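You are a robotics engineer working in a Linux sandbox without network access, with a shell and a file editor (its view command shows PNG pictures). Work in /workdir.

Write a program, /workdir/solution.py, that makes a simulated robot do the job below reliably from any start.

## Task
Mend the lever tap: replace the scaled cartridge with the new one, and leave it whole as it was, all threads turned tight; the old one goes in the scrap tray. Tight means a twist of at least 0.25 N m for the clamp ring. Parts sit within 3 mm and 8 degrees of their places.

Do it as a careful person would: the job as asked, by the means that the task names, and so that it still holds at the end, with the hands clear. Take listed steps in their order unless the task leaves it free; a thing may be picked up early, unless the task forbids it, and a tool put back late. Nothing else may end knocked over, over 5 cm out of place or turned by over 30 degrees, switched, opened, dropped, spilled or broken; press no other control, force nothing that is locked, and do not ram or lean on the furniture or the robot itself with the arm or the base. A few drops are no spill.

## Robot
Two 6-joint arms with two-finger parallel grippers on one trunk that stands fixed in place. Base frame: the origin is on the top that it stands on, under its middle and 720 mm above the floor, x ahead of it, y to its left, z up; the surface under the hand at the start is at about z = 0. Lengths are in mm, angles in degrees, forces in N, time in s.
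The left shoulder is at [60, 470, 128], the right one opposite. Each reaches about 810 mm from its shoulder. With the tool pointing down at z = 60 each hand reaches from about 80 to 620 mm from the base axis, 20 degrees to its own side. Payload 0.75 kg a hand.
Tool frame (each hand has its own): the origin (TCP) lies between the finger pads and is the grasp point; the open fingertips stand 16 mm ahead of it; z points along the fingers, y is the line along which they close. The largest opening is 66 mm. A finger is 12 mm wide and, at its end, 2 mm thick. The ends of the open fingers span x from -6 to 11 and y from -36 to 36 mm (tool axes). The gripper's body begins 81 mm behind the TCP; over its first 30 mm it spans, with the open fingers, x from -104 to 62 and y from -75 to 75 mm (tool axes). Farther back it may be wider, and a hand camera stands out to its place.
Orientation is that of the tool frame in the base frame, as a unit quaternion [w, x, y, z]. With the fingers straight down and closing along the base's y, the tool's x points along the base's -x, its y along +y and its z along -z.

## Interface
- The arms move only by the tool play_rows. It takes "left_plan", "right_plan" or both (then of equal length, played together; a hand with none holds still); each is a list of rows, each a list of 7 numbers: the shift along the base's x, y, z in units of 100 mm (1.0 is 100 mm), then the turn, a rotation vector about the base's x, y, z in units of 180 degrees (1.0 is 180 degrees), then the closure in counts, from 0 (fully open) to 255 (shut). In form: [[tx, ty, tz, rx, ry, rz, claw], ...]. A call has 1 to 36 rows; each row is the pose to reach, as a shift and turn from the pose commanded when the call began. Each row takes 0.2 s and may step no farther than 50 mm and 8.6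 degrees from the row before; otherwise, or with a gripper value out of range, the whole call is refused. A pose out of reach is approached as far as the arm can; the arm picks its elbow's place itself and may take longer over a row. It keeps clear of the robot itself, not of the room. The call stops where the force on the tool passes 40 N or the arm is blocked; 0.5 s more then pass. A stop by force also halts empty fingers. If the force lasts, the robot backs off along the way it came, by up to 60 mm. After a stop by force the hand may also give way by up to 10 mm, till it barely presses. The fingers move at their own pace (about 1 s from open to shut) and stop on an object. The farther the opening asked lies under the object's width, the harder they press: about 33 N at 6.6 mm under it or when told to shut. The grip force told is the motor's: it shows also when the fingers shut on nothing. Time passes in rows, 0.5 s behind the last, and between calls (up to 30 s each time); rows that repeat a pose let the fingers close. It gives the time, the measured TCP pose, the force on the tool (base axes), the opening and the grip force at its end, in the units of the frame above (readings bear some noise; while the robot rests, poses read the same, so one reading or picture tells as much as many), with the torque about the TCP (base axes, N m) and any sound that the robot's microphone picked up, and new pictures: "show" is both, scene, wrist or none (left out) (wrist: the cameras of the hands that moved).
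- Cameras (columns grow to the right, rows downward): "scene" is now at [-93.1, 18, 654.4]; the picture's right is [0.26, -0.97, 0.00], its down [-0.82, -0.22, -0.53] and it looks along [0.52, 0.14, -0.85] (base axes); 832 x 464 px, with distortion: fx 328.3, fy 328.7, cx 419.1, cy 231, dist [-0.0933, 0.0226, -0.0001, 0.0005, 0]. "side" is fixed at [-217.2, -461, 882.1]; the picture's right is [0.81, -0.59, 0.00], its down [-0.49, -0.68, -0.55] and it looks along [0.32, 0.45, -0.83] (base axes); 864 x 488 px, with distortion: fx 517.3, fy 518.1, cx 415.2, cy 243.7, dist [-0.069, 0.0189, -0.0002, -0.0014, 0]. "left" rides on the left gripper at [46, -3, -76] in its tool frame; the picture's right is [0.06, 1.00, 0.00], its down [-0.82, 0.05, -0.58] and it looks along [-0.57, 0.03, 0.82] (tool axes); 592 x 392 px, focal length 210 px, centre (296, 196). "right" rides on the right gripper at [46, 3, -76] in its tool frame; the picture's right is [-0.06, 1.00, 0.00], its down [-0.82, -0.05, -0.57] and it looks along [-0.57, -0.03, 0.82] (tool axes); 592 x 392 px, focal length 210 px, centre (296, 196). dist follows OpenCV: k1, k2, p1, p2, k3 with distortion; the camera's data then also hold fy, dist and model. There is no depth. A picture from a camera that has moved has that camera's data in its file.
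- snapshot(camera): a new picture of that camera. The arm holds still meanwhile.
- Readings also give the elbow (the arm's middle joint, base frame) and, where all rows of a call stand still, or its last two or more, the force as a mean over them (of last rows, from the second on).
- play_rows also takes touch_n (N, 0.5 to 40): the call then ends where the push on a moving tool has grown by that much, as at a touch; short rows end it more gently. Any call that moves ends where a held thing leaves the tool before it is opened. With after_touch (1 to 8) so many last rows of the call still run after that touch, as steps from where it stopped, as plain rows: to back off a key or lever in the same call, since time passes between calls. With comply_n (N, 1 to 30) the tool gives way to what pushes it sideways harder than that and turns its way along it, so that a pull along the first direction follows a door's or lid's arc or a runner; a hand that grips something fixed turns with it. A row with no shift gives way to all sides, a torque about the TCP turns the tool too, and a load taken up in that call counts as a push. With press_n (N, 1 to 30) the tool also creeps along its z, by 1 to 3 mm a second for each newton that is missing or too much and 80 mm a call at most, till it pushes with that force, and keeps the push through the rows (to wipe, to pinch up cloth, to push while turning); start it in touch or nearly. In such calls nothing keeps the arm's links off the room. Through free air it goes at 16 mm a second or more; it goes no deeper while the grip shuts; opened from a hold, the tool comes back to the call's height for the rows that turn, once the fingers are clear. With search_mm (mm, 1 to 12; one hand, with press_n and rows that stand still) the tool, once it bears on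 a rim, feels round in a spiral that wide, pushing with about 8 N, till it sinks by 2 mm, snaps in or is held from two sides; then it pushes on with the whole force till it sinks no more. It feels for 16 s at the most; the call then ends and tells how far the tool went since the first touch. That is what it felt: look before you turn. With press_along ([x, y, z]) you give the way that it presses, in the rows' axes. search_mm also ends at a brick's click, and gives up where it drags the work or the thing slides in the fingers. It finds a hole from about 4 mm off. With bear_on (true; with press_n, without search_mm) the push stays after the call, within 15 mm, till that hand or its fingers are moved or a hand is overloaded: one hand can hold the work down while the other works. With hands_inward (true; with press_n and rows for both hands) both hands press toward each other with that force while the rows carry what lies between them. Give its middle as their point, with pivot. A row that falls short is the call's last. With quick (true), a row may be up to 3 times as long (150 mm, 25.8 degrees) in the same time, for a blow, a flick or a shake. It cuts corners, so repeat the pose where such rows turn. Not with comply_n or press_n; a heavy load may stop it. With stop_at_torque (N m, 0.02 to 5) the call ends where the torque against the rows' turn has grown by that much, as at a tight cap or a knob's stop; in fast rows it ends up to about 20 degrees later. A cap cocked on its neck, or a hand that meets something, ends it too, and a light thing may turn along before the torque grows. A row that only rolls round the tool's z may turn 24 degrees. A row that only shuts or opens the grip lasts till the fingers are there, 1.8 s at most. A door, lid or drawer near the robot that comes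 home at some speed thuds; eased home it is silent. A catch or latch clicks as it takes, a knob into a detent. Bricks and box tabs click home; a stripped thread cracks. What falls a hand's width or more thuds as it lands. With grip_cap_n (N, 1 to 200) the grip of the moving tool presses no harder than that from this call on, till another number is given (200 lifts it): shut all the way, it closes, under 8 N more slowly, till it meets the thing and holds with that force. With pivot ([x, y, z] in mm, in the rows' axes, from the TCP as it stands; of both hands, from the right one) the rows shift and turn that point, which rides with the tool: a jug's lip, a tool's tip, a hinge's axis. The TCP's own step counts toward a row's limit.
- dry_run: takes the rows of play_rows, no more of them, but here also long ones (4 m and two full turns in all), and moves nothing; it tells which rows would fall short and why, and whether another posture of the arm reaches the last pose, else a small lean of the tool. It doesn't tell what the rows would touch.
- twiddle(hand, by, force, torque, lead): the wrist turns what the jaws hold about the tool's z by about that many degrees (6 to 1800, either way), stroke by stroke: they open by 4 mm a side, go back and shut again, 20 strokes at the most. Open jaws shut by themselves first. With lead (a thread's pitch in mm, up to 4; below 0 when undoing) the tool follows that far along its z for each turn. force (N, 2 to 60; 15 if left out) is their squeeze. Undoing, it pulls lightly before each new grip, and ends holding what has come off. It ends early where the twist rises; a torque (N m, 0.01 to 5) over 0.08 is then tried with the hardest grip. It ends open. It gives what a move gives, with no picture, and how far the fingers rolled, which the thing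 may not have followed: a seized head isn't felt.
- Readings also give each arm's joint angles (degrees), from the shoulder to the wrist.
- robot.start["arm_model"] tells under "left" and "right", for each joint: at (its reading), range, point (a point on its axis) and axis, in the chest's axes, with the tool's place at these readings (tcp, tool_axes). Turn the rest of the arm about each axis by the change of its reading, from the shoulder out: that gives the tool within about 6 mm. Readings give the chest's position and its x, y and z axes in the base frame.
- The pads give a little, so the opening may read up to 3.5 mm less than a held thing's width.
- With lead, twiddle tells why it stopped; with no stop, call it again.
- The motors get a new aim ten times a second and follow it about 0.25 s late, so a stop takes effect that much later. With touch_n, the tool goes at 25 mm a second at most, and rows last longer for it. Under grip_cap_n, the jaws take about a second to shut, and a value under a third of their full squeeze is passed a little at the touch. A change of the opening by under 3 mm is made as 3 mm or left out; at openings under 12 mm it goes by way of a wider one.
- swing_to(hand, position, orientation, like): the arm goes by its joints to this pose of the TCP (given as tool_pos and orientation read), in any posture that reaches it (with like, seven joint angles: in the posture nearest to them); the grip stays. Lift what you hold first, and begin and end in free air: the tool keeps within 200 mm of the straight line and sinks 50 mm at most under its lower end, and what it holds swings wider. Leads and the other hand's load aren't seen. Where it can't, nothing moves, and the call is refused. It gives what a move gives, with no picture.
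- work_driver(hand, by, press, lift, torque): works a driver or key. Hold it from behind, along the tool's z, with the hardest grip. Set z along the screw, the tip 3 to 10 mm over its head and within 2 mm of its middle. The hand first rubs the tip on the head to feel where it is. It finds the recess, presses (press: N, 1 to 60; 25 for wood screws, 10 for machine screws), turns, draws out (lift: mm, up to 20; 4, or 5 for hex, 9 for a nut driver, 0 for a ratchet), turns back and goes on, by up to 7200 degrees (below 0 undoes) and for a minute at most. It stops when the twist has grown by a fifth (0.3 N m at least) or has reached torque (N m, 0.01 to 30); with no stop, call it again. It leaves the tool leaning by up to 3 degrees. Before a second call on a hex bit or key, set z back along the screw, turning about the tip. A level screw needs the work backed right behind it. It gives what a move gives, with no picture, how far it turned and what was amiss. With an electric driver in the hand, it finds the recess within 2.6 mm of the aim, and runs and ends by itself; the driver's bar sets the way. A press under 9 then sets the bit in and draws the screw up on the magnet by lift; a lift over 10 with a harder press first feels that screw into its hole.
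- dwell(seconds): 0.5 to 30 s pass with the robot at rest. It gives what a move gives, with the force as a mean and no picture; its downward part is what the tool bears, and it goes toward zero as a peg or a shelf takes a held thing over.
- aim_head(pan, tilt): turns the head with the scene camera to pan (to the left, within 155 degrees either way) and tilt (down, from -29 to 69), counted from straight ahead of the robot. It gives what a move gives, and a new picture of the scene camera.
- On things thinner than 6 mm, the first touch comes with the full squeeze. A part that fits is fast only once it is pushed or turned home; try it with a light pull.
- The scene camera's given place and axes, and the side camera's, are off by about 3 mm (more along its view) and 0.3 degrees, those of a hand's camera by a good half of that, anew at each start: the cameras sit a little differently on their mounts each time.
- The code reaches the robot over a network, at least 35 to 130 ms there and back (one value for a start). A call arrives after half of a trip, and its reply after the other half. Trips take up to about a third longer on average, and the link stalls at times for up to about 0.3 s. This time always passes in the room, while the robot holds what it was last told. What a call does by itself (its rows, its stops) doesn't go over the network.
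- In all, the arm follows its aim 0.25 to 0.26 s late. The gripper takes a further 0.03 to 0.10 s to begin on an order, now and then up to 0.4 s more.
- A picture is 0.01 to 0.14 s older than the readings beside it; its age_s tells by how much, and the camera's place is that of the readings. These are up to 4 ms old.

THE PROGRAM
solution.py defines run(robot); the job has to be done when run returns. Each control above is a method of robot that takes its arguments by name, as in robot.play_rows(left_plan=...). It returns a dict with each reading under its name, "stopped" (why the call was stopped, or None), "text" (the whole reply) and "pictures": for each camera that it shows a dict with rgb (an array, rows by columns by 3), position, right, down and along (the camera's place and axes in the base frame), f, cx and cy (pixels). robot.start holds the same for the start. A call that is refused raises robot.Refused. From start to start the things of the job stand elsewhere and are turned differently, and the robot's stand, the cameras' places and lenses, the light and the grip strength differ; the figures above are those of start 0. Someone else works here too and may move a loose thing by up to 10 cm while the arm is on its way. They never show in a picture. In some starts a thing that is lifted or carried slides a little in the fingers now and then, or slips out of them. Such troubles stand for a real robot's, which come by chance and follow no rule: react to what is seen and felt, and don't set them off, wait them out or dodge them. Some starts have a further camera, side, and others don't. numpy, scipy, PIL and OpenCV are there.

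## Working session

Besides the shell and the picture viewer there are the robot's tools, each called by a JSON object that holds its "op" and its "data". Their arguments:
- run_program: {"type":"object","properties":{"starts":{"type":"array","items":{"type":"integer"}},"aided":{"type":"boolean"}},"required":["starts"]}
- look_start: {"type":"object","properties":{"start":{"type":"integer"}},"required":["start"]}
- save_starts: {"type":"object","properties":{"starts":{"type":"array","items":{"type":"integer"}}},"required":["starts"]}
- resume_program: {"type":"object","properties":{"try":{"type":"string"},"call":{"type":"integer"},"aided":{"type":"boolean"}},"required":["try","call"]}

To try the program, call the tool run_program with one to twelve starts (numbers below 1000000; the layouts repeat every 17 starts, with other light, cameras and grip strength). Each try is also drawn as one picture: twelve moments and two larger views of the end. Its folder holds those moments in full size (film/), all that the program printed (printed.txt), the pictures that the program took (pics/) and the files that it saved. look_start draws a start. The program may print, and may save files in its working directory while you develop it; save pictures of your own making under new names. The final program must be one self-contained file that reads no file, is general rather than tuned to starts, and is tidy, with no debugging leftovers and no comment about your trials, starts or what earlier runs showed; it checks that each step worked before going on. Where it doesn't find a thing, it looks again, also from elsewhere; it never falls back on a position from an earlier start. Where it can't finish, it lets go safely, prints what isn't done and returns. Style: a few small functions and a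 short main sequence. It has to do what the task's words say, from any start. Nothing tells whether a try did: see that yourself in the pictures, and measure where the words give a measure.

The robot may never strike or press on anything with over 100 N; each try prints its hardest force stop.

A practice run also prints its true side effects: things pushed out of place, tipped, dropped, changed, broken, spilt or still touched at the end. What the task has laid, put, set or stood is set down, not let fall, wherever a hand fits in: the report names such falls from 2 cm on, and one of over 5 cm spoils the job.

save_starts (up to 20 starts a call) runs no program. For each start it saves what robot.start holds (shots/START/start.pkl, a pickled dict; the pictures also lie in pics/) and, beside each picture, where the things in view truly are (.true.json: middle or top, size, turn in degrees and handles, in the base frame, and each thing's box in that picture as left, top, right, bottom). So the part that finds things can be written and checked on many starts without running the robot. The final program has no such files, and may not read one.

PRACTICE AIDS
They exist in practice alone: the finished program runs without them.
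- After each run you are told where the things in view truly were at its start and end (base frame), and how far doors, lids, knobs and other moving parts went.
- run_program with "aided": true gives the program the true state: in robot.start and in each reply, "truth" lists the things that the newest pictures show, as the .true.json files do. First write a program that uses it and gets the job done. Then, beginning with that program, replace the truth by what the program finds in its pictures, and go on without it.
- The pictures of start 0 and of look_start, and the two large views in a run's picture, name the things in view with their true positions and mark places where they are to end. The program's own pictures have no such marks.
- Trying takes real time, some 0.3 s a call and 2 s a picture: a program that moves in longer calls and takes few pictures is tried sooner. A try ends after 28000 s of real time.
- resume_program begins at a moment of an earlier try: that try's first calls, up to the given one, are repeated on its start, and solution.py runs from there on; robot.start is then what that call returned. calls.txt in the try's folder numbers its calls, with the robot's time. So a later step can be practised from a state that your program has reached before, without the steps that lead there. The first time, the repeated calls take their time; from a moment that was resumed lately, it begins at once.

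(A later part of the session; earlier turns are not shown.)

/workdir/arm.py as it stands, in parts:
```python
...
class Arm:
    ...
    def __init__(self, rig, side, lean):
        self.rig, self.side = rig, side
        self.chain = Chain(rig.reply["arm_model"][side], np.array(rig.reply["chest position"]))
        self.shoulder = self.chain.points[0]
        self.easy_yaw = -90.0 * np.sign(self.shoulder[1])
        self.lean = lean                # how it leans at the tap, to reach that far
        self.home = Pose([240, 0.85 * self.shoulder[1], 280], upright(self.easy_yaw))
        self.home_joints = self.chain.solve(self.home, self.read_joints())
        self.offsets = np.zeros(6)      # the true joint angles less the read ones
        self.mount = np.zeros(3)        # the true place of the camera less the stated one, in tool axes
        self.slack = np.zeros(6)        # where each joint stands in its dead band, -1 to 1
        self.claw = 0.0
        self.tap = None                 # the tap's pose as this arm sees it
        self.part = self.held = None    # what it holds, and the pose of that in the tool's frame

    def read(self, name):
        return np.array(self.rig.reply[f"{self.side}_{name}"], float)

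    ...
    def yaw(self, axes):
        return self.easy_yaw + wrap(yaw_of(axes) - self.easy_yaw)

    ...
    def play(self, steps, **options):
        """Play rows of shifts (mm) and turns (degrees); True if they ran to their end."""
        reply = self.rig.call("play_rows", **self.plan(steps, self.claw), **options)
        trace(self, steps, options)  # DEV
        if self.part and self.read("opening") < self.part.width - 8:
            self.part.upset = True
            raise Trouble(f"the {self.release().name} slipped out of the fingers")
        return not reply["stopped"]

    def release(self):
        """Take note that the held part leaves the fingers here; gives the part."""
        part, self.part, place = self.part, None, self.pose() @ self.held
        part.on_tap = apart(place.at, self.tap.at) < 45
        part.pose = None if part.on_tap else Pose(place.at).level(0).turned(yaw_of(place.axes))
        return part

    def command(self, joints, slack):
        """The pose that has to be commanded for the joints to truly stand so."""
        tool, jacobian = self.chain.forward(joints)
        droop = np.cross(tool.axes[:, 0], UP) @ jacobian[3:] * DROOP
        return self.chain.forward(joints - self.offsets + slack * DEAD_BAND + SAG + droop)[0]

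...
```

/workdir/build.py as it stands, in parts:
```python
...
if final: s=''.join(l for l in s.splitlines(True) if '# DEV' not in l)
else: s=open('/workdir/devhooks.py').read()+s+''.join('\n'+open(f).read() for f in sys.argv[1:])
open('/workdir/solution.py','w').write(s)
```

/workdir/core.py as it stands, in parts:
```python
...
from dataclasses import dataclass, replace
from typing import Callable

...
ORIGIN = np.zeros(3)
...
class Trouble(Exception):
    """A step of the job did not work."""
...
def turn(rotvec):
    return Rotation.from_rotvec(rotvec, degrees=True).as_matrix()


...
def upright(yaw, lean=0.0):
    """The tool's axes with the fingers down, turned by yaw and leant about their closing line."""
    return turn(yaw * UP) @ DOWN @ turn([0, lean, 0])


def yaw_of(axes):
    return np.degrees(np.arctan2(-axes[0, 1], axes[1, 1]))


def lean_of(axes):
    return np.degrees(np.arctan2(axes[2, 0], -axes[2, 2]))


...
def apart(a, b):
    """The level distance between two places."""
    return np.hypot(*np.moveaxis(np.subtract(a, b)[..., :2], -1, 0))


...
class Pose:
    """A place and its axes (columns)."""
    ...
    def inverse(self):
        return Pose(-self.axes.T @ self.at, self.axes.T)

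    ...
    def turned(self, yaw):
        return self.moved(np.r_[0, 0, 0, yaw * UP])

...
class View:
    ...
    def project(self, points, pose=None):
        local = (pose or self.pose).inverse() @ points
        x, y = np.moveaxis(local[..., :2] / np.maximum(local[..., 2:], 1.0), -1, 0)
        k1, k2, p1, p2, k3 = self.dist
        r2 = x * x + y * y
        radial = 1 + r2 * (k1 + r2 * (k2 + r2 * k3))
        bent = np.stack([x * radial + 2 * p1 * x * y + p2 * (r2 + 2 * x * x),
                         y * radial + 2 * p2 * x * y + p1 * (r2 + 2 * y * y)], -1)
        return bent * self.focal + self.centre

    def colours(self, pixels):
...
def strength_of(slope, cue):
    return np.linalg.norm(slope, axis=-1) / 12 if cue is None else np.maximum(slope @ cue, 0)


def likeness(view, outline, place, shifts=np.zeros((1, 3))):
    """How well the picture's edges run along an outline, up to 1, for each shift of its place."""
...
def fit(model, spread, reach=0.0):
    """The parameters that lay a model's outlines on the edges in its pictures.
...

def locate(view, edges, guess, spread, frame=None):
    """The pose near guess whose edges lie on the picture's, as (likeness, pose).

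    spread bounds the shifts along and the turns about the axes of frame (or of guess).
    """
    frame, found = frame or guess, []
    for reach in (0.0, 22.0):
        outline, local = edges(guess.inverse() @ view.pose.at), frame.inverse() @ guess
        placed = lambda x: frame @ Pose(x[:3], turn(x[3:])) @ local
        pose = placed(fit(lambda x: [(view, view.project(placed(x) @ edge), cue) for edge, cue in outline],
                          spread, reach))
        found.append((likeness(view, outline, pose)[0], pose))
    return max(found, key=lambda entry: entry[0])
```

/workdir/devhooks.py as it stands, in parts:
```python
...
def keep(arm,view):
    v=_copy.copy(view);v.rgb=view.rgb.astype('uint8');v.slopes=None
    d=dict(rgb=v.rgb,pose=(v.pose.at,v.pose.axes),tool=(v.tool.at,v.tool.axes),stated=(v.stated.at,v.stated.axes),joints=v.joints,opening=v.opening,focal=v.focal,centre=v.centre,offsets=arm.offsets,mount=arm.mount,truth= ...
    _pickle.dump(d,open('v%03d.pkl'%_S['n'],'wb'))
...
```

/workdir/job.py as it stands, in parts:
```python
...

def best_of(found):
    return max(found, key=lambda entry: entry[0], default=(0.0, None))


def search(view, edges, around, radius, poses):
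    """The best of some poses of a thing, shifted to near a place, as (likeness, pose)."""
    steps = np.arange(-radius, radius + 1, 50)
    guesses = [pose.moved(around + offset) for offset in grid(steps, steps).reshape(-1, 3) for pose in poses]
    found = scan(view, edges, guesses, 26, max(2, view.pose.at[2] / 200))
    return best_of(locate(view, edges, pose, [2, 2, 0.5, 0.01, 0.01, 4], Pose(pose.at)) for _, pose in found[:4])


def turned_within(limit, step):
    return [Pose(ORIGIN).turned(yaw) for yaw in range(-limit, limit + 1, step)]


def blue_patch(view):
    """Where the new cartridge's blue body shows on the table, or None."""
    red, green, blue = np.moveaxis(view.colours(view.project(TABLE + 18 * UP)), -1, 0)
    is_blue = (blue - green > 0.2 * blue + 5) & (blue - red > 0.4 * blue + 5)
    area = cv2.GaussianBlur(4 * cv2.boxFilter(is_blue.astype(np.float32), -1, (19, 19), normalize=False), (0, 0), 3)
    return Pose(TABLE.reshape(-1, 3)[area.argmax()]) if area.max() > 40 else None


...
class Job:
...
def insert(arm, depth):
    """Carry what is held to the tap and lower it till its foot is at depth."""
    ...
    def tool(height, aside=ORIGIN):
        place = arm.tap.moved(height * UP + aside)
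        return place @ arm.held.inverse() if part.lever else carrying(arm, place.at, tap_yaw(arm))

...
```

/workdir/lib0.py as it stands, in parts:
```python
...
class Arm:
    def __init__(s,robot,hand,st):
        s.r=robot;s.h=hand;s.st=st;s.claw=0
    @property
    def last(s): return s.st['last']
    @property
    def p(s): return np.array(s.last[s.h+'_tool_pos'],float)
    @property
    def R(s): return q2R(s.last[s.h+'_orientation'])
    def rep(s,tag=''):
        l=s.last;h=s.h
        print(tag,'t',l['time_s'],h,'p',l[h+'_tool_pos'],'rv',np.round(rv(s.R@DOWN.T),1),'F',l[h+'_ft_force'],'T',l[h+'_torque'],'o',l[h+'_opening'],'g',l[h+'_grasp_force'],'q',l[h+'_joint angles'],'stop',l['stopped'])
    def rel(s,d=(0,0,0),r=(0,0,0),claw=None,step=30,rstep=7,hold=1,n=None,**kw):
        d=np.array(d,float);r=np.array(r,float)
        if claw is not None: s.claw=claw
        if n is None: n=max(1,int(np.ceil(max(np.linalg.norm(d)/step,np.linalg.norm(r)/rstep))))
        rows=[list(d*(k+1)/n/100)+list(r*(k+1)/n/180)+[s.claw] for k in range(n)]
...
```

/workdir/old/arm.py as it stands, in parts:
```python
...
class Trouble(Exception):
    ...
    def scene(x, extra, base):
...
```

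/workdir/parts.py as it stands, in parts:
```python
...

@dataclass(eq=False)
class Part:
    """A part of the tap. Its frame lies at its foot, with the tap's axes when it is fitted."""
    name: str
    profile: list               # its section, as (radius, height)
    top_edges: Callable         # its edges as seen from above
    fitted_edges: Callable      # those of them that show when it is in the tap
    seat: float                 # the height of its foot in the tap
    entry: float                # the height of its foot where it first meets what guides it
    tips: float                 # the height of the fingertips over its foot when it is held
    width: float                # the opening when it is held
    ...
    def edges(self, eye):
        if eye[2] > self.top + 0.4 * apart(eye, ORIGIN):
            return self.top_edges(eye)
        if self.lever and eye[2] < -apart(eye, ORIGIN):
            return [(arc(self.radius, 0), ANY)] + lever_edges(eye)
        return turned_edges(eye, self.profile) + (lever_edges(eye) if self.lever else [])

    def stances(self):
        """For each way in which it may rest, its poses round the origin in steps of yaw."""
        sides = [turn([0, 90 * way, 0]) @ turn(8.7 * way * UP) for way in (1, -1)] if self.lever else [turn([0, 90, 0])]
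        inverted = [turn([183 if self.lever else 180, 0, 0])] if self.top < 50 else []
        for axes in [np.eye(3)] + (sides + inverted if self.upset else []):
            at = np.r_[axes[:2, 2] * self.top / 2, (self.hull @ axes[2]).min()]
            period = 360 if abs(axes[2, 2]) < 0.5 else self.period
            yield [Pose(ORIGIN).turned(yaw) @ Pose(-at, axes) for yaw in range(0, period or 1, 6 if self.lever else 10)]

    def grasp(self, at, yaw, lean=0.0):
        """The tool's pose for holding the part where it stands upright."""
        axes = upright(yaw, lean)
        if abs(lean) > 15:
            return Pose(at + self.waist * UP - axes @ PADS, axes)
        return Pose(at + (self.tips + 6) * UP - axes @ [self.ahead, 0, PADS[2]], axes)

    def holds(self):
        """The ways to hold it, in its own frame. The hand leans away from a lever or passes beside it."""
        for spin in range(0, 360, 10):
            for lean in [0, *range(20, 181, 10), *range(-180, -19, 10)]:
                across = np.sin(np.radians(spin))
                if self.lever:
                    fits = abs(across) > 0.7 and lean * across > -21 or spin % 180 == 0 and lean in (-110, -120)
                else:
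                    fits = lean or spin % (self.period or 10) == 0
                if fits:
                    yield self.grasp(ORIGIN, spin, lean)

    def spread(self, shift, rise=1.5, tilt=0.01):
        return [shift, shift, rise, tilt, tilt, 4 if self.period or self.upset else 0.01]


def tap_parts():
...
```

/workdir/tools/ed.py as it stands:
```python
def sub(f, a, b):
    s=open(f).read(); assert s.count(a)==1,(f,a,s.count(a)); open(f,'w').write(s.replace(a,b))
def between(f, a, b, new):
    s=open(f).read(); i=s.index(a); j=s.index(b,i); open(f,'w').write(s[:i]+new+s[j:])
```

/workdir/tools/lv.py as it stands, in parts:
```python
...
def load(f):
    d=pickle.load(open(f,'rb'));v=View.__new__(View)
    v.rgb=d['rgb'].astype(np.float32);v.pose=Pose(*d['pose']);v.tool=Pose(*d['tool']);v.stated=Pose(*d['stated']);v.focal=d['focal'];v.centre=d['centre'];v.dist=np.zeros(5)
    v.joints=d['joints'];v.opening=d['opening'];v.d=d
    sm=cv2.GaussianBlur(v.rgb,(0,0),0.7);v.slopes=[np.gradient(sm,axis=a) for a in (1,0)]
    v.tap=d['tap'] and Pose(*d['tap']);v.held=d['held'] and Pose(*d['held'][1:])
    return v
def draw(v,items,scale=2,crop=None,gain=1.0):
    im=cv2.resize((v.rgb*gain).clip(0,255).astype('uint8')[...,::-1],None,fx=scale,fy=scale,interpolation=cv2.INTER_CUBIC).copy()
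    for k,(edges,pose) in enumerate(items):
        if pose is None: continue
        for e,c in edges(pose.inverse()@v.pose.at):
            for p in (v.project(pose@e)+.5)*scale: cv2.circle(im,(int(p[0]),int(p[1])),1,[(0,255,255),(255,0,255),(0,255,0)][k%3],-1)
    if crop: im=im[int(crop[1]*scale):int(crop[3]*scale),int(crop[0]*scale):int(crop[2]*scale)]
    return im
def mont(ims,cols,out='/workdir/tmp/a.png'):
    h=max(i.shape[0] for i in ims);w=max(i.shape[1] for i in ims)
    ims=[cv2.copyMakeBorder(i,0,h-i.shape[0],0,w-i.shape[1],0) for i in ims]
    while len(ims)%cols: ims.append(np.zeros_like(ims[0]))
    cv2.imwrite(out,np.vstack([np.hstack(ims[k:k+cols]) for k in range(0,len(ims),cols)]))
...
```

View /workdir/tmp/a.png

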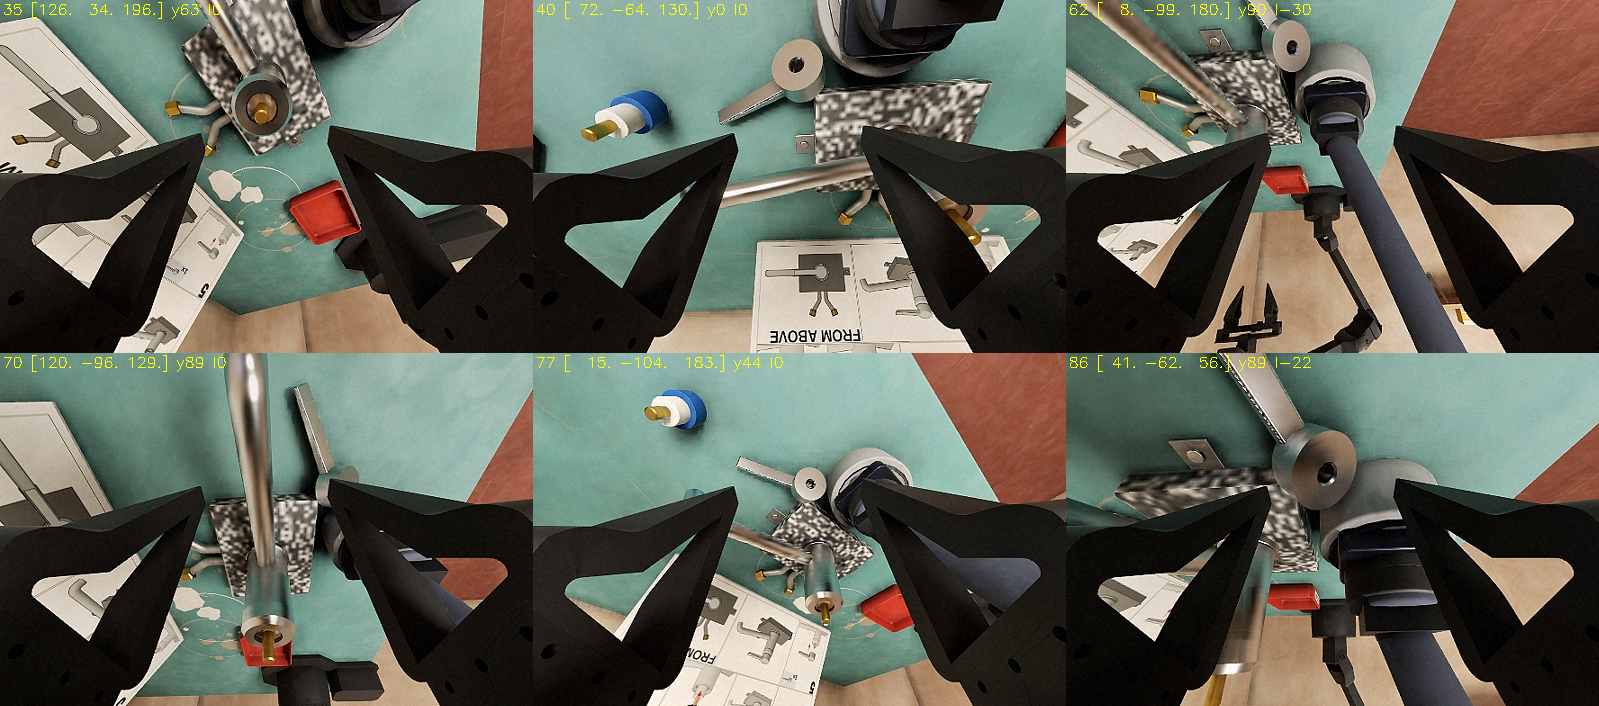

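```bash
cd /workdir && grep -n -A32 "^#389   >>" runs/030_start53/log.txt | cut -c1-200; grep -B8 "^#389   >>" runs/030_start53/log.txt | cut -c1-200;  grep -B6 -A3 "^#22 TROU" runs/030_start53/log.txt; echo; grep -B3 -A22 "^#131   >>" runs/030_start46/log.txt | cut -c1-200; grep -B10 -A2 "^#273   >>" runs/030_start46/log.txt | cut -c1-200
```

```text
132:#389   >> [220.6 -250.1 193.7] heard: thud | stopped in row 7 (right hand): the held thing left the tool
133-#389 TROUBLE the handle slipped out of the fingers
134-#396 sight handle 0.37 [134.4 -188.5 21.6] -151.23 90.00
135-#398 leaflet 0.84 [286.8 25.1 0.1] 1.95
136-#398 newcomers [162.0 38.0 0.0] [182.0 -26.0 0.0]
137-#402 sight handle 0.76 [124.8 20.5 16.2] 2.52 0.00
138-#406 sight handle 0.55 [95.9 1.8 41.4] -17.25 90.00
139-#410 sight handle 0.49 [298.9 -167.2 25.0] 115.05 100.95
140-#413 sight handle 0.40 [144.6 -264.1 20.2] -151.37 90.00
141-#416 sight handle 0.32 [37.6 -161.5 22.1] -151.18 90.00
142-#419 sight handle 0.49 [301.2 -135.2 21.4] 145.51 90.00
143-#422 sight handle 0.38 [33.6 -264.2 21.7] -151.82 90.00
144-#425 sight handle 0.40 [252.5 -269.2 21.7] -148.10 90.00
145-#428 sight handle 0.36 [315.3 -53.3 21.2] 146.92 90.00
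146-#432 sight handle 0.56 [111.1 -135.4 21.0] -178.37 90.00
147-#435 sight handle 0.38 [141.6 -373.5 21.8] -150.61 90.00
148-#438 sight handle 0.44 [343.3 -159.6 21.2] 92.09 90.00
149-#441 sight handle 0.43 [46.2 -404.8 21.7] -98.83 90.00
150-#444 sight handle 0.36 [-77.4 -153.1 21.6] -151.26 90.00
151-#444 TROUBLE the handle is not to be found within reach
152-#450 inspect handle 0.34 [-0.3 0.2 1.5] -0.81 4.37
153-#453 inspect handle 0.47 [-0.8 -0.4 0.1] 5.02 20.77
154-#455 leaflet 0.84 [286.8 24.9 0.1] 2.02
155-#455 newcomers [162.0 38.0 0.0] [182.0 -26.0 0.0]
156-#458 sight handle 0.75 [124.8 19.2 17.5] -2.42 0.00
157-#461 sight handle 0.63 [94.8 -1.5 40.5] -16.73 90.00
158-#464 sight handle 0.47 [94.9 -33.6 40.3] -178.77 90.00
159-#467 sight handle 0.45 [70.1 190.6 21.3] -155.83 90.00
160-#471 sight handle 0.44 [254.4 22.2 -0.4] -88.83 0.00
161-#475 sight handle 0.41 [60.0 55.8 21.6] -91.82 90.00
162-#479 sight handle 0.41 [244.9 162.8 -0.9] 133.94 0.00
163-#483 sight handle 0.59 [110.9 -110.5 20.1] -179.48 90.00
164-#486 sight handle 0.41 [312.5 -62.4 21.8] 144.74 90.00
#370 press 19 [1.0 3.7 33.8] [-0.6 5.4 15.5] heard: snap
#375 inspect dome cover 0.76 [0.3 -0.0 -0.1] -0.12 0.00
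#375 == press the handle on
#376 grasp plan handle 90.22 -0.00 hold 90.00 0.00 19.99
#379 sight handle 0.62 [221.5 -251.0 -0.1] -0.23 0.00
#380 grasp plan handle 89.77 -0.00 hold 90.00 0.00 19.99
#382 close handle 0.57 [-0.2 -0.2 0.0 0.0 0.0 0.3]
#387 grasp handle 41.20 [-1.0 -0.5 -0.6 0.0 0.2 0.6]
#389   >> [220.6 -250.1 193.7] heard: thud | stopped in row 7 (right hand): the held thing left the tool
#3 == sight the tap with the right hand
#12 cal right [-1.4 -0.0 -1.0] [-0.5 0.3 0.2 -1.7 1.4 -2.4] [124.9 28.5 0.0] [[0.57, 0.73], [0.5, 0.79], [0.45, 0.61], [0.59, 0.55]]
#12 == pull the handle off
#15 inspect handle 0.59 [0.8 0.7 -1.1] 1.04 0.00
#20 grasp handle 41.20 [0.2 0.0 -0.8 -0.3 -0.1 -0.0]
#21 pull handle [0.5 -1.6 7.1] 41.2 [-2.7 -19.1 -29.2]
#22 TROUBLE the handle does not come off
#28 inspect handle 0.63 [0.1 -0.1 -1.8] 0.84 0.00
#33 grasp handle 41.20 [0.4 1.4 0.9 0.1 0.0 0.2]
#34   >> [126.5 34.1 162.6] heard: pop

#120 undo [1.2 -0.8 124.2] [-0.1 3.3 -0.0 0.9 0.1 -0.2] 35.2 [0.8 0.3 -17.2]
#126 undo [1.2 -1.0 126.9] [-0.3 1.7 6.3 0.4 0.5 -0.4] 35.2 [0.3 -0.4 -9.1]
#130 parking clamp ring [240.0 -340.0 26.8] 90.00 0.00 1 16.48
#131   >> [205.3 -138.9 199.5] heard: thud | stopped in row 11 (right hand): the held thing left the tool
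#131 TROUBLE the clamp ring slipped out of the fingers
#137 sight clamp ring 0.51 [153.2 -141.6 18.8] 9.51 98.91
#138 grasp plan clamp ring 9.51 -11.08 hold -0.00 -110.00 -44.78
#139   >> [160.1 -142.2 77.9] stopped in row 21 (right hand): the force on the tool passed its limit at 40 N (the readings are from after the stop)
#139 TROUBLE the right hand met something on its way
#145 sight clamp ring 0.65 [183.2 -103.2 18.8] -179.56 90.00
#147 leaflet 0.88 [353.1 -30.1 0.6] -16.96
#147 newcomers [330.0 -24.0 0.0] [222.0 40.0 0.0]
#151 sight clamp ring 0.89 [333.0 -32.2 21.7] 178.74 180.00
#152 grasp plan clamp ring 158.74 20.00 hold 20.00 -160.00 -56.47
#155 close clamp ring 0.82 [0.9 -1.6 -1.6 0.0 0.0 -0.6]
#155 == clear the right hand
#156 == sight the tap with the left hand
#164 cal left [-0.6 1.6 1.7] [-1.6 -0.2 0.6 3.5 -0.6 -2.7] [177.0 29.2 0.0] [[0.72, 0.69], [0.71, 0.66], [0.71, 0.57], [0.73, 0.54]]
#164 == scrap the old cartridge
#168 inspect old cartridge 0.67 [2.1 -0.4 -1.7] -1.32 0.00
#174 grasp old cartridge 22.70 [-1.0 -0.1 -1.0 -0.0 0.2 -0.3]
#175 pull old cartridge [0.5 2.5 47.8] 22.7 [0.4 0.5 -6.1]
#178 tray below 0.62 [-1.1 -8.7 0.2 -0.0 -0.0 -1.1]
#180 down old cartridge [1.3 -2.1 -3.2 0.1 -0.0 -0.2]
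#183 sight old cartridge 0.68 [191.4 286.8 2.3] 0.00 0.00
#184 == fit the new cartridge
#242 sink 19.20 20.81 [-0.4 3.9 140.8] [4.4 19.6 2.6]
#243 sink 12.08 13.70 [-0.5 3.8 133.7] [1.8 2.4 -3.2]
#244 sink 8.22 6.58 [-0.6 4.0 129.8] [1.2 7.2 2.4]
#245 sink 3.72 2.72 [-0.4 4.3 125.3] [1.4 5.6 4.4]
#246 sink -0.39 -1.78 [-0.2 4.2 121.2] [1.7 5.0 3.5]
#254 inspect new cartridge 0.90 [-0.6 0.3 0.6] 1.04 0.00
#254 == screw the clamp ring tight
#258 sight clamp ring 0.88 [333.6 -31.7 21.4] -150.85 180.00
#259 grasp plan clamp ring 159.15 20.00 hold 50.00 -160.00 -56.68
#262 close clamp ring 0.81 [0.4 -1.9 -1.7 0.0 0.0 0.5]
#273   >> [335.1 -37.5 16.2] stopped in row 3 (right hand): the arm was blocked (hand on something outside)
#273 TROUBLE the right hand did not get to [327. -31.  18.]
#281 sight clamp ring 0.86 [333.5 -31.8 22.0] -171.09 180.00
```

```bash
cd /workdir && grep -B3 -A50 "^#122   >>" runs/030_start42/log.txt | cut -c1-170
```

```text
#112 undo [0.2 -0.5 127.0] [-0.5 -0.8 0.0 -0.0 -0.1 0.0] 35.1 [-1.7 -9.9 -14.2]
#117 undo [-0.7 0.6 127.0] [-0.5 -3.5 5.8 -0.8 0.5 -0.0] 35.5 [-1.0 -4.8 -5.6]
#121 parking clamp ring [-50.0 -210.0 25.2] 90.00 0.00 1 16.58
#122   >> [130.7 2.7 197.5] stopped in row 4 (right hand): the held thing left the tool
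#122 TROUBLE the clamp ring slipped out of the fingers
#127 inspect clamp ring 0.50 [3.2 0.2 20.6] 1.56 6.57
#131 inspect clamp ring 0.52 [-1.0 1.5 21.9] 12.99 8.43
#135 regrip missed 16.6 [-6.3 -1.7 0.9 -0.4 0.5 0.0]
#139 regrip missed 0.0 [-2.3 2.1 8.0 1.1 -0.0 0.2]
#144 regrip missed 16.6 [-6.4 -1.3 1.2 0.1 0.3 0.4]
#144 TROUBLE the fingers missed the clamp ring's flats
#149 leaflet 0.92 [310.4 58.8 0.5] -2.20
#149 newcomers [170.0 38.0 0.0]
#153 sight clamp ring 0.67 [135.6 -38.9 38.9] 179.66 90.00
#157 sight clamp ring 0.54 [118.3 -17.6 37.9] 172.47 90.00
#160 sight clamp ring 0.30 [104.2 44.6 39.3] 7.76 90.00
#164 sight clamp ring 0.44 [205.5 35.9 19.4] -94.57 90.00
#168 sight clamp ring 0.57 [52.8 -2.9 19.3] -14.60 90.00
#172 sight clamp ring 0.39 [188.0 179.5 20.7] -152.57 95.92
#176 sight clamp ring 0.68 [114.0 -117.2 19.8] 0.18 90.00
#179 sight clamp ring 0.54 [311.7 -151.3 19.4] -94.51 90.00
#180 grasp plan clamp ring 85.49 -50.00 hold 180.00 40.00 -27.12
#182 close clamp ring 0.01 [-10.7 -0.9 -3.1 -18.3 20.9 3.6]
#185 sight clamp ring 0.00 None None None
#189 sight clamp ring 0.60 [91.9 260.3 22.4] 2.12 90.00
#192 sight clamp ring 0.62 [214.1 272.6 19.3] -173.11 90.00
#196 sight clamp ring 0.57 [407.9 -17.8 19.1] 109.80 90.00
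#196 TROUBLE the clamp ring is not to be found within reach
#200 inspect clamp ring 0.48 [1.2 -3.0 23.9] -2.48 6.49
#206 inspect clamp ring 0.55 [0.7 3.5 18.6] -1.38 5.26
#211 undo [0.2 3.2 142.6] [-3.2 -3.6 2.1 -0.9 0.4 0.1] 35.9 [-2.0 -12.7 -4.6]
#215 parking clamp ring [-50.0 -210.0 27.5] 90.00 0.00 1 16.58
#218 down clamp ring [0.2 -1.9 4.7 -0.2 -0.0 0.3]
#221 sight clamp ring 0.89 [-48.9 -210.1 -1.2] 31.08 0.00
#221 == clear the right hand
#222 == sight the tap with the left hand
#230 cal left [-1.5 0.6 1.2] [1.2 1.0 -0.5 -6.0 0.4 -0.5] [125.1 35.6 0.0] [[0.48, 0.78], [0.51, 0.77], [0.56, 0.72], [0.61, 0.61]]
#230 == scrap the old cartridge
#233 inspect old cartridge 0.71 [0.5 -0.8 -0.1] -0.18 0.00
#238 grasp old cartridge 22.60 [0.6 -0.4 -0.6 -0.2 -0.4 0.3]
#239 pull old cartridge [0.7 1.9 47.5] 22.6 [0.9 -0.2 -5.0]
#242 tray below 0.67 [-1.9 3.2 1.2 0.0 -0.0 0.1]
#244 down old cartridge [0.2 -1.0 1.0 -0.2 0.3 -0.3]
#247 sight old cartridge 0.75 [137.9 296.6 6.1] -0.00 0.00
#248 == fit the new cartridge
#250 grasp plan new cartridge 90.00 0.00 hold 90.00 0.00 20.00
#253 sight new cartridge 0.87 [70.0 -219.4 0.2] -0.00 0.00
#254 grasp plan new cartridge 90.00 -0.00 hold 90.00 0.00 20.00
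#256 close new cartridge 0.83 [0.2 -0.2 -0.4 0.0 -0.0 -0.0]
#260 grasp new cartridge 22.60 [-0.1 -0.6 -1.0 -0.4 0.0 -0.3]
#264 held new cartridge 0.76 [3.3 -0.0 54.2] [-0.7 -0.0 -0.8 0.0 -0.5 -0.0]
#273 entry new cartridge [0.6 -0.5 1.7 -0.1 -0.1 -0.1]
#274 sink 37.08 35.73 [0.6 5.3 158.3] [2.5 8.6 2.7]
#275 sink 32.39 31.58 [0.5 5.0 153.6] [2.3 10.8 2.8]
```

```bash
cd /workdir/tools && python3 - <<'E'
from lv import *
ims=[]
for d,n in (('030_start53',396),('030_start53',410),('030_start53',438),('030_start46',137),('030_start46',151),('030_start46',262),('030_start42',127),('030_start42',200)):
    v=load(f'/workdir/runs/{d}/v%03d.pkl'%n);im=draw(v,[],0.9);cv2.putText(im,'%s %s %s y%d l%d'%(d[-2:],n,v.tool.at.round(),yaw_of(v.tool.axes),lean_of(v.tool.axes)),(2,14),0,.5,(0,255,255));ims.append(im)
import glob
f=sorted(glob.glob('/workdir/runs/030_start53/pics/*scene.png'));print(f[-8:])
ims.append(cv2.resize(cv2.imread(f[-2]),(532,297)))
mont(ims,3)
E
```

```text
['/workdir/runs/030_start53/pics/166_scene.png', '/workdir/runs/030_start53/pics/435_scene.png', '/workdir/runs/030_start53/pics/444_scene.png', '/workdir/runs/030_start53/pics/498_scene.png', '/workdir/runs/030_start53/pics/508_scene.png', '/workdir/runs/030_start53/pics/559_scene.png', '/workdir/runs/030_start53/pics/566_scene.png', '/workdir/runs/030_start53/pics/617_scene.png']
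```

View /workdir/tmp/a.png

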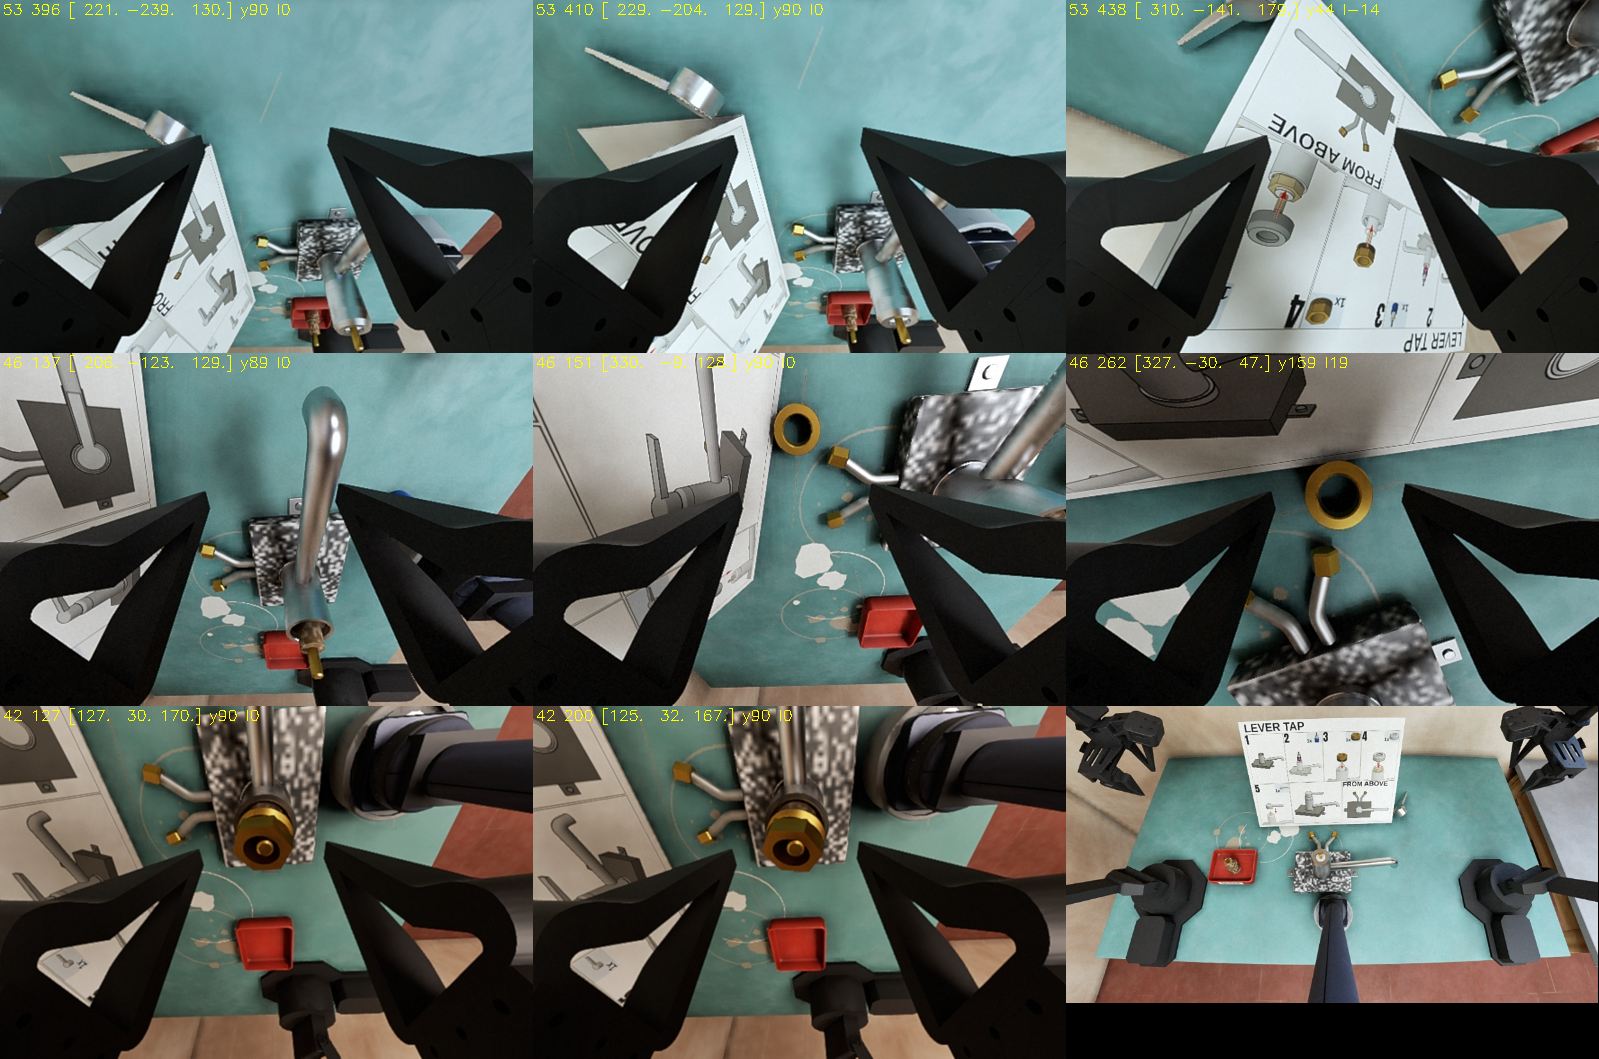

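```bash
cd /workdir/tools && cat > q.py <<'E'
from lv import *
d='/workdir/runs/030_start42/';ims=[]
ring=tap_parts()[2]
for n in (127,131,200,206):
    v=load(d+'v%03d.pkl'%n);c=v.project(v.tap@[0,0,130]).astype(int)
    ims.append(draw(v,[],3,(c[0]-65,c[1]-60,c[0]+65,c[1]+60)));print(n,v.tool.at,yaw_of(v.tool.axes),v.tap.at)
mont(ims,4)
E
python3 q.py; grep -E "^(13[2-9]|14[0-5]|20[7-9]|21[01]) " ../runs/030_start42/trace.txt
```

```text
127 [126.6  30.3 170.1] 90.25961821393811 [125.7  31.4   0. ]
131 [124.9  31.1 181.3] 63.332087846521304 [125.7  31.4   0. ]
200 [125.5  31.5 167. ] 90.34768822901708 [125.7  31.4   0. ]
206 [125.9  31.4 182.5] 63.489040361689135 [125.7  31.4   0. ]
132 r [125.7 31.0 181.2] [-0.2 0.4] 63.34 F [1.4 17.1 4.6] Tz -0.11 o 58.1 0.0 
133 r [126.9 33.4 147.5] [0.3 -0.9] -47.03 F [1.6 12.2 3.1] Tz 0.08 o 58.1 0.1 
134 r [125.4 33.6 142.9] [0.2 0.1] -47.35 F [4.1 16.2 2.0] Tz 0.00 o 58.1 0.0 
135 r [118.4 31.3 145.4] [-0.5 -0.4] -46.99 F [-0.1 5.8 1.2] Tz 0.06 o 16.6 33.0 
136 r [120.3 32.3 145.5] [-0.2 -0.0] -46.99 F [0.2 1.7 -1.7] Tz 0.07 o 58.5 0.2 
137 r [126.3 32.1 144.0] [0.1 -0.4] -47.11 F [-0.8 -11.9 -1.9] Tz -0.07 o 58.5 0.0 
138 r [125.5 33.6 145.6] [-0.1 0.0] -47.10 F [-0.3 -2.5 -4.9] Tz 0.03 o 58.5 0.2 
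139 r [122.4 35.1 154.2] [0.0 1.1] -46.80 F [0.2 2.0 0.9] Tz 0.04 o 0.0 24.6 
140 r [122.9 36.3 153.6] [0.1 1.6] -46.65 F [1.9 10.4 3.4] Tz -0.08 o 58.5 0.1 
141 r [126.4 32.2 141.7] [-0.1 -0.6] -47.25 F [-0.4 2.1 4.5] Tz 0.07 o 58.5 0.1 
142 r [126.7 32.3 140.6] [0.1 -0.8] -47.36 F [2.0 8.8 -0.8] Tz 0.01 o 58.5 0.2 
143 r [125.9 33.4 143.8] [-0.0 0.1] -47.24 F [2.9 15.9 2.1] Tz -0.06 o 58.5 0.0 
144 r [118.3 31.6 145.7] [-0.3 0.1] -46.62 F [-0.8 8.8 2.4] Tz -0.07 o 16.6 33.3 
207 r [126.5 31.5 182.9] [0.2 0.3] 63.49 F [-2.0 -10.0 -5.4] Tz -0.08 o 58.1 0.0 
208 r [129.0 37.9 142.7] [0.3 -0.8] -61.59 F [1.1 10.3 2.5] Tz 0.04 o 58.1 0.1 
209 r [127.3 35.1 139.0] [0.1 0.0] -61.55 F [1.7 17.2 2.0] Tz -0.07 o 58.1 0.1 
210 r [125.9 34.7 142.1] [0.1 0.1] -61.35 F [0.4 4.5 -0.4] Tz -0.09 o 35.9 33.2 
211 r [122.7 31.1 144.7] [-0.4 -0.9] 58.70 F [-2.0 -12.7 -4.6] Tz -0.10 o 35.9 32.7 
```

View /workdir/tmp/a.png

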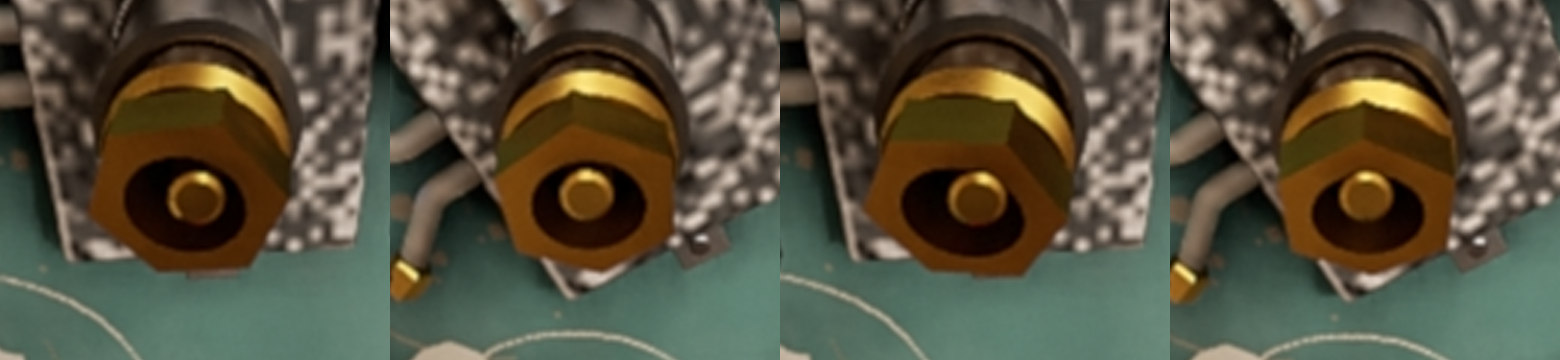

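```bash
cd /workdir && for f in core parts arm job; do cp $f.py old/${f}_v3b.py; done && python3 - <<'E'
import sys; sys.path.insert(0,'tools')
from ed import *
# ---------------- core
sub('core.py','''        x, y = np.moveaxis(local[..., :2] / np.maximum(local[..., 2:], 1.0), -1, 0)
        k1, k2, p1, p2, k3 = self.dist
        r2 = x * x + y * y
        radial = 1 + r2 * (k1 + r2 * (k2 + r2 * k3))
        bent = np.stack([x * radial + 2 * p1 * x * y + p2 * (r2 + 2 * x * x),
                         y * radial + 2 * p2 * x * y + p1 * (r2 + 2 * y * y)], -1)
        return bent * self.focal + self.centre
''','''        x, y = (local[..., k] / np.maximum(local[..., 2], 1.0) for k in (0, 1))
        if self.dist.any():
            (k1, k2, p1, p2, k3), r2 = self.dist, x * x + y * y
            radial = 1 + r2 * (k1 + r2 * (k2 + r2 * k3))
            x, y = (x * radial + 2 * p1 * x * y + p2 * (r2 + 2 * x * x),
                    y * radial + 2 * p2 * x * y + p1 * (r2 + 2 * y * y))
        return np.stack([x * self.focal[0] + self.centre[0], y * self.focal[1] + self.centre[1]], -1)
''')
sub('core.py','''    return np.linalg.norm(slope, axis=-1) / 12 if cue is None''','''    return np.sqrt(slope ** 2 @ np.ones(3)) / 12 if cue is None''')
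s=open('core.py').read(); s=s[:s.index('def locate(')]+'''def best_of(found):
    return max(found, key=lambda entry: entry[0], default=(0.0, None))


def locate(views, edges, guess, spread, frame=None):
    """The pose near guess whose edges lie on those in the pictures, as (likeness, pose).

    spread bounds the shifts along and the turns about the axes of frame (or of guess).
    """
    outlines = [(view, edges(guess.inverse() @ view.pose.at)) for view in views]
    frame = frame or guess
    local = frame.inverse() @ guess

    def placed(x):
        return frame @ Pose(x[:3], turn(x[3:])) @ local

    def strokes(x):
        pose = placed(x)
        return [(view, view.project(pose @ edge), cue) for view, outline in outlines for edge, cue in outline]

    poses = [placed(fit(strokes, spread, reach)) for reach in (0.0, 22.0)]
    return best_of((np.mean([likeness(*outline, pose) for outline in outlines]), pose) for pose in poses)
'''
open('core.py','w').write(s)
# ---------------- parts
sub('parts.py','''@dataclass(eq=False)
class Part:''','''@dataclass
class Hold:
    """A way to hold a part."""
    tool: Pose                  # the tool's pose in the part's frame
    width: float                # the opening
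    rough: bool = False         # whether it serves only to carry the part as it lies


@dataclass(eq=False)
class Part:''')
between('parts.py','    def stances(self):','    def grasp(self','''    def stances(self):
        """For each way in which it may rest or lean, its poses round the origin in steps of yaw."""
        for roll in [0] if not self.upset else range(-150, 181, 30) if self.lever else range(0, 181, 45):
            axes, period = turn([0, roll, 0]), 360 if roll % 180 else self.period
            if self.lever and abs(roll) > 45:
                hub, tip = map(min, np.split(self.hull @ axes[2], [-4]))
                axes = turn([np.degrees((tip - hub) / self.lever), 0, 0]) @ axes
            at = np.r_[axes[:2, 2] * self.top / 2, (self.hull @ axes[2]).min()]
            yield [Pose(ORIGIN).turned(yaw) @ Pose(-at, axes) for yaw in range(0, period or 1, 6 if self.lever else 10)]

''')
between('parts.py','    def holds(self):','    def spread(','''    def holds(self):
        """The ways to hold it. The hand leans away from a lever, passes beside it, or takes it."""
        for spin, lean in product(range(0, 360, 10), [0, *range(20, 181, 10), *range(-180, -19, 10)]):
            across = np.sin(np.radians(spin))
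            if self.lever:
                fits = abs(across) > 0.7 and lean * across > -21 or spin % 180 == 0 and lean in (-110, -120)
            else:
                fits = lean or spin % (self.period or 10) == 0
            if fits:
                yield Hold(self.grasp(ORIGIN, spin, lean), self.width)
        for out, roll, spin, lean in product((42, 60) if self.lever else (), range(4), (90, -90), range(-40, 41, 20)):
            axes = turn([0, 90 * roll, 0]) @ upright(spin, lean)
            yield Hold(Pose([0, -out, 18.2 + 0.095 * out] - axes @ [4, 0, 12], axes), 5 if roll % 2 else 15, True)

''')
sub('core.py','from typing import Callable','from itertools import product\nfrom typing import Callable')
# ---------------- arm
sub('arm.py','''        self.part = self.held = None    # what it holds, and the pose of that in the tool's frame
''','''        self.part = self.hold = None    # what it holds, and how
''')
sub('arm.py','''    def read(self, name):''','''    @property
    def held(self):
        """The pose of the held part in the tool's frame."""
        return self.hold.tool.inverse()

    def read(self, name):''')
sub('arm.py','''        if self.part and self.read("opening") < self.part.width - 8:
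            self.part.upset = True
            raise Trouble(f"the {self.release().name} slipped out of the fingers")
''','''        if self.part and self.read("opening") < (2 if self.hold.rough else self.hold.width - 8):
            raise Trouble(f"the {self.release().name} slipped out of the fingers")
''')
between('arm.py','    def release(self):','    def command(','''    def release(self):
        """Take note that the held part leaves the fingers here; gives the part."""
        part, self.part = self.part, None
        part.on_tap, part.upset = apart(self.pose() @ self.held.at, self.tap.at) < 45, True
        return part

''')
sub('devhooks.py','held=arm.part and','held=arm.part and')
E
grep -n "held\b" job.py | head -40
```

```text
101:    hanging = -(arm.held @ arm.part.hull @ pose.axes[2]).min() if arm.part else 0
136:    tool = arm.held.inverse()
148:    at, hull, back = tool @ PADS, tool @ arm.held @ arm.part.hull - tool @ PADS, -excess * tool.axes[:, 1]
211:            path, place = laying(arm, arm.easy_yaw + turned), carrying(arm, ORIGIN, arm.easy_yaw + turned) @ arm.held
418:def see_held(arm):
421:    pads, guess = view.tool @ Pose([4, 0, 11]), view.tool @ arm.held
429:    note('held', part.name, score, (view.tool.inverse() @ pose).at, arm.held.to(view.tool.inverse() @ pose))  # DEV
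432:    arm.held = view.tool.inverse() @ pose
433:    return tilt_of(DOWN @ arm.held.axes)
448:    arm.part, arm.held, part.pose = part, goal.inverse() @ place, None
452:    """Lift what is held off the table, and a little away from whatever is nearest."""
454:    points = np.vstack([hand_points(arm.part.width), arm.held @ arc(20, 0, count=8)])
477:    """Lower what is held till it touches, lay it along a path, let go, and see that it stays."""
487:    place = last @ arm.held
501:    """Leave what is held on the table."""
551:    """Carry what is held to the tap and lower it till its foot is at depth."""
556:        return place @ arm.held.inverse() if part.lever else carrying(arm, place.at, tap_yaw(arm))
560:        if see_held(arm) > 22:
633:        held = Pose(place.at - arm.pose().at).turned(yaw)
639:            arm.part, arm.held = ring, Pose([0, 0, -held.at[2]], DOWN)
```

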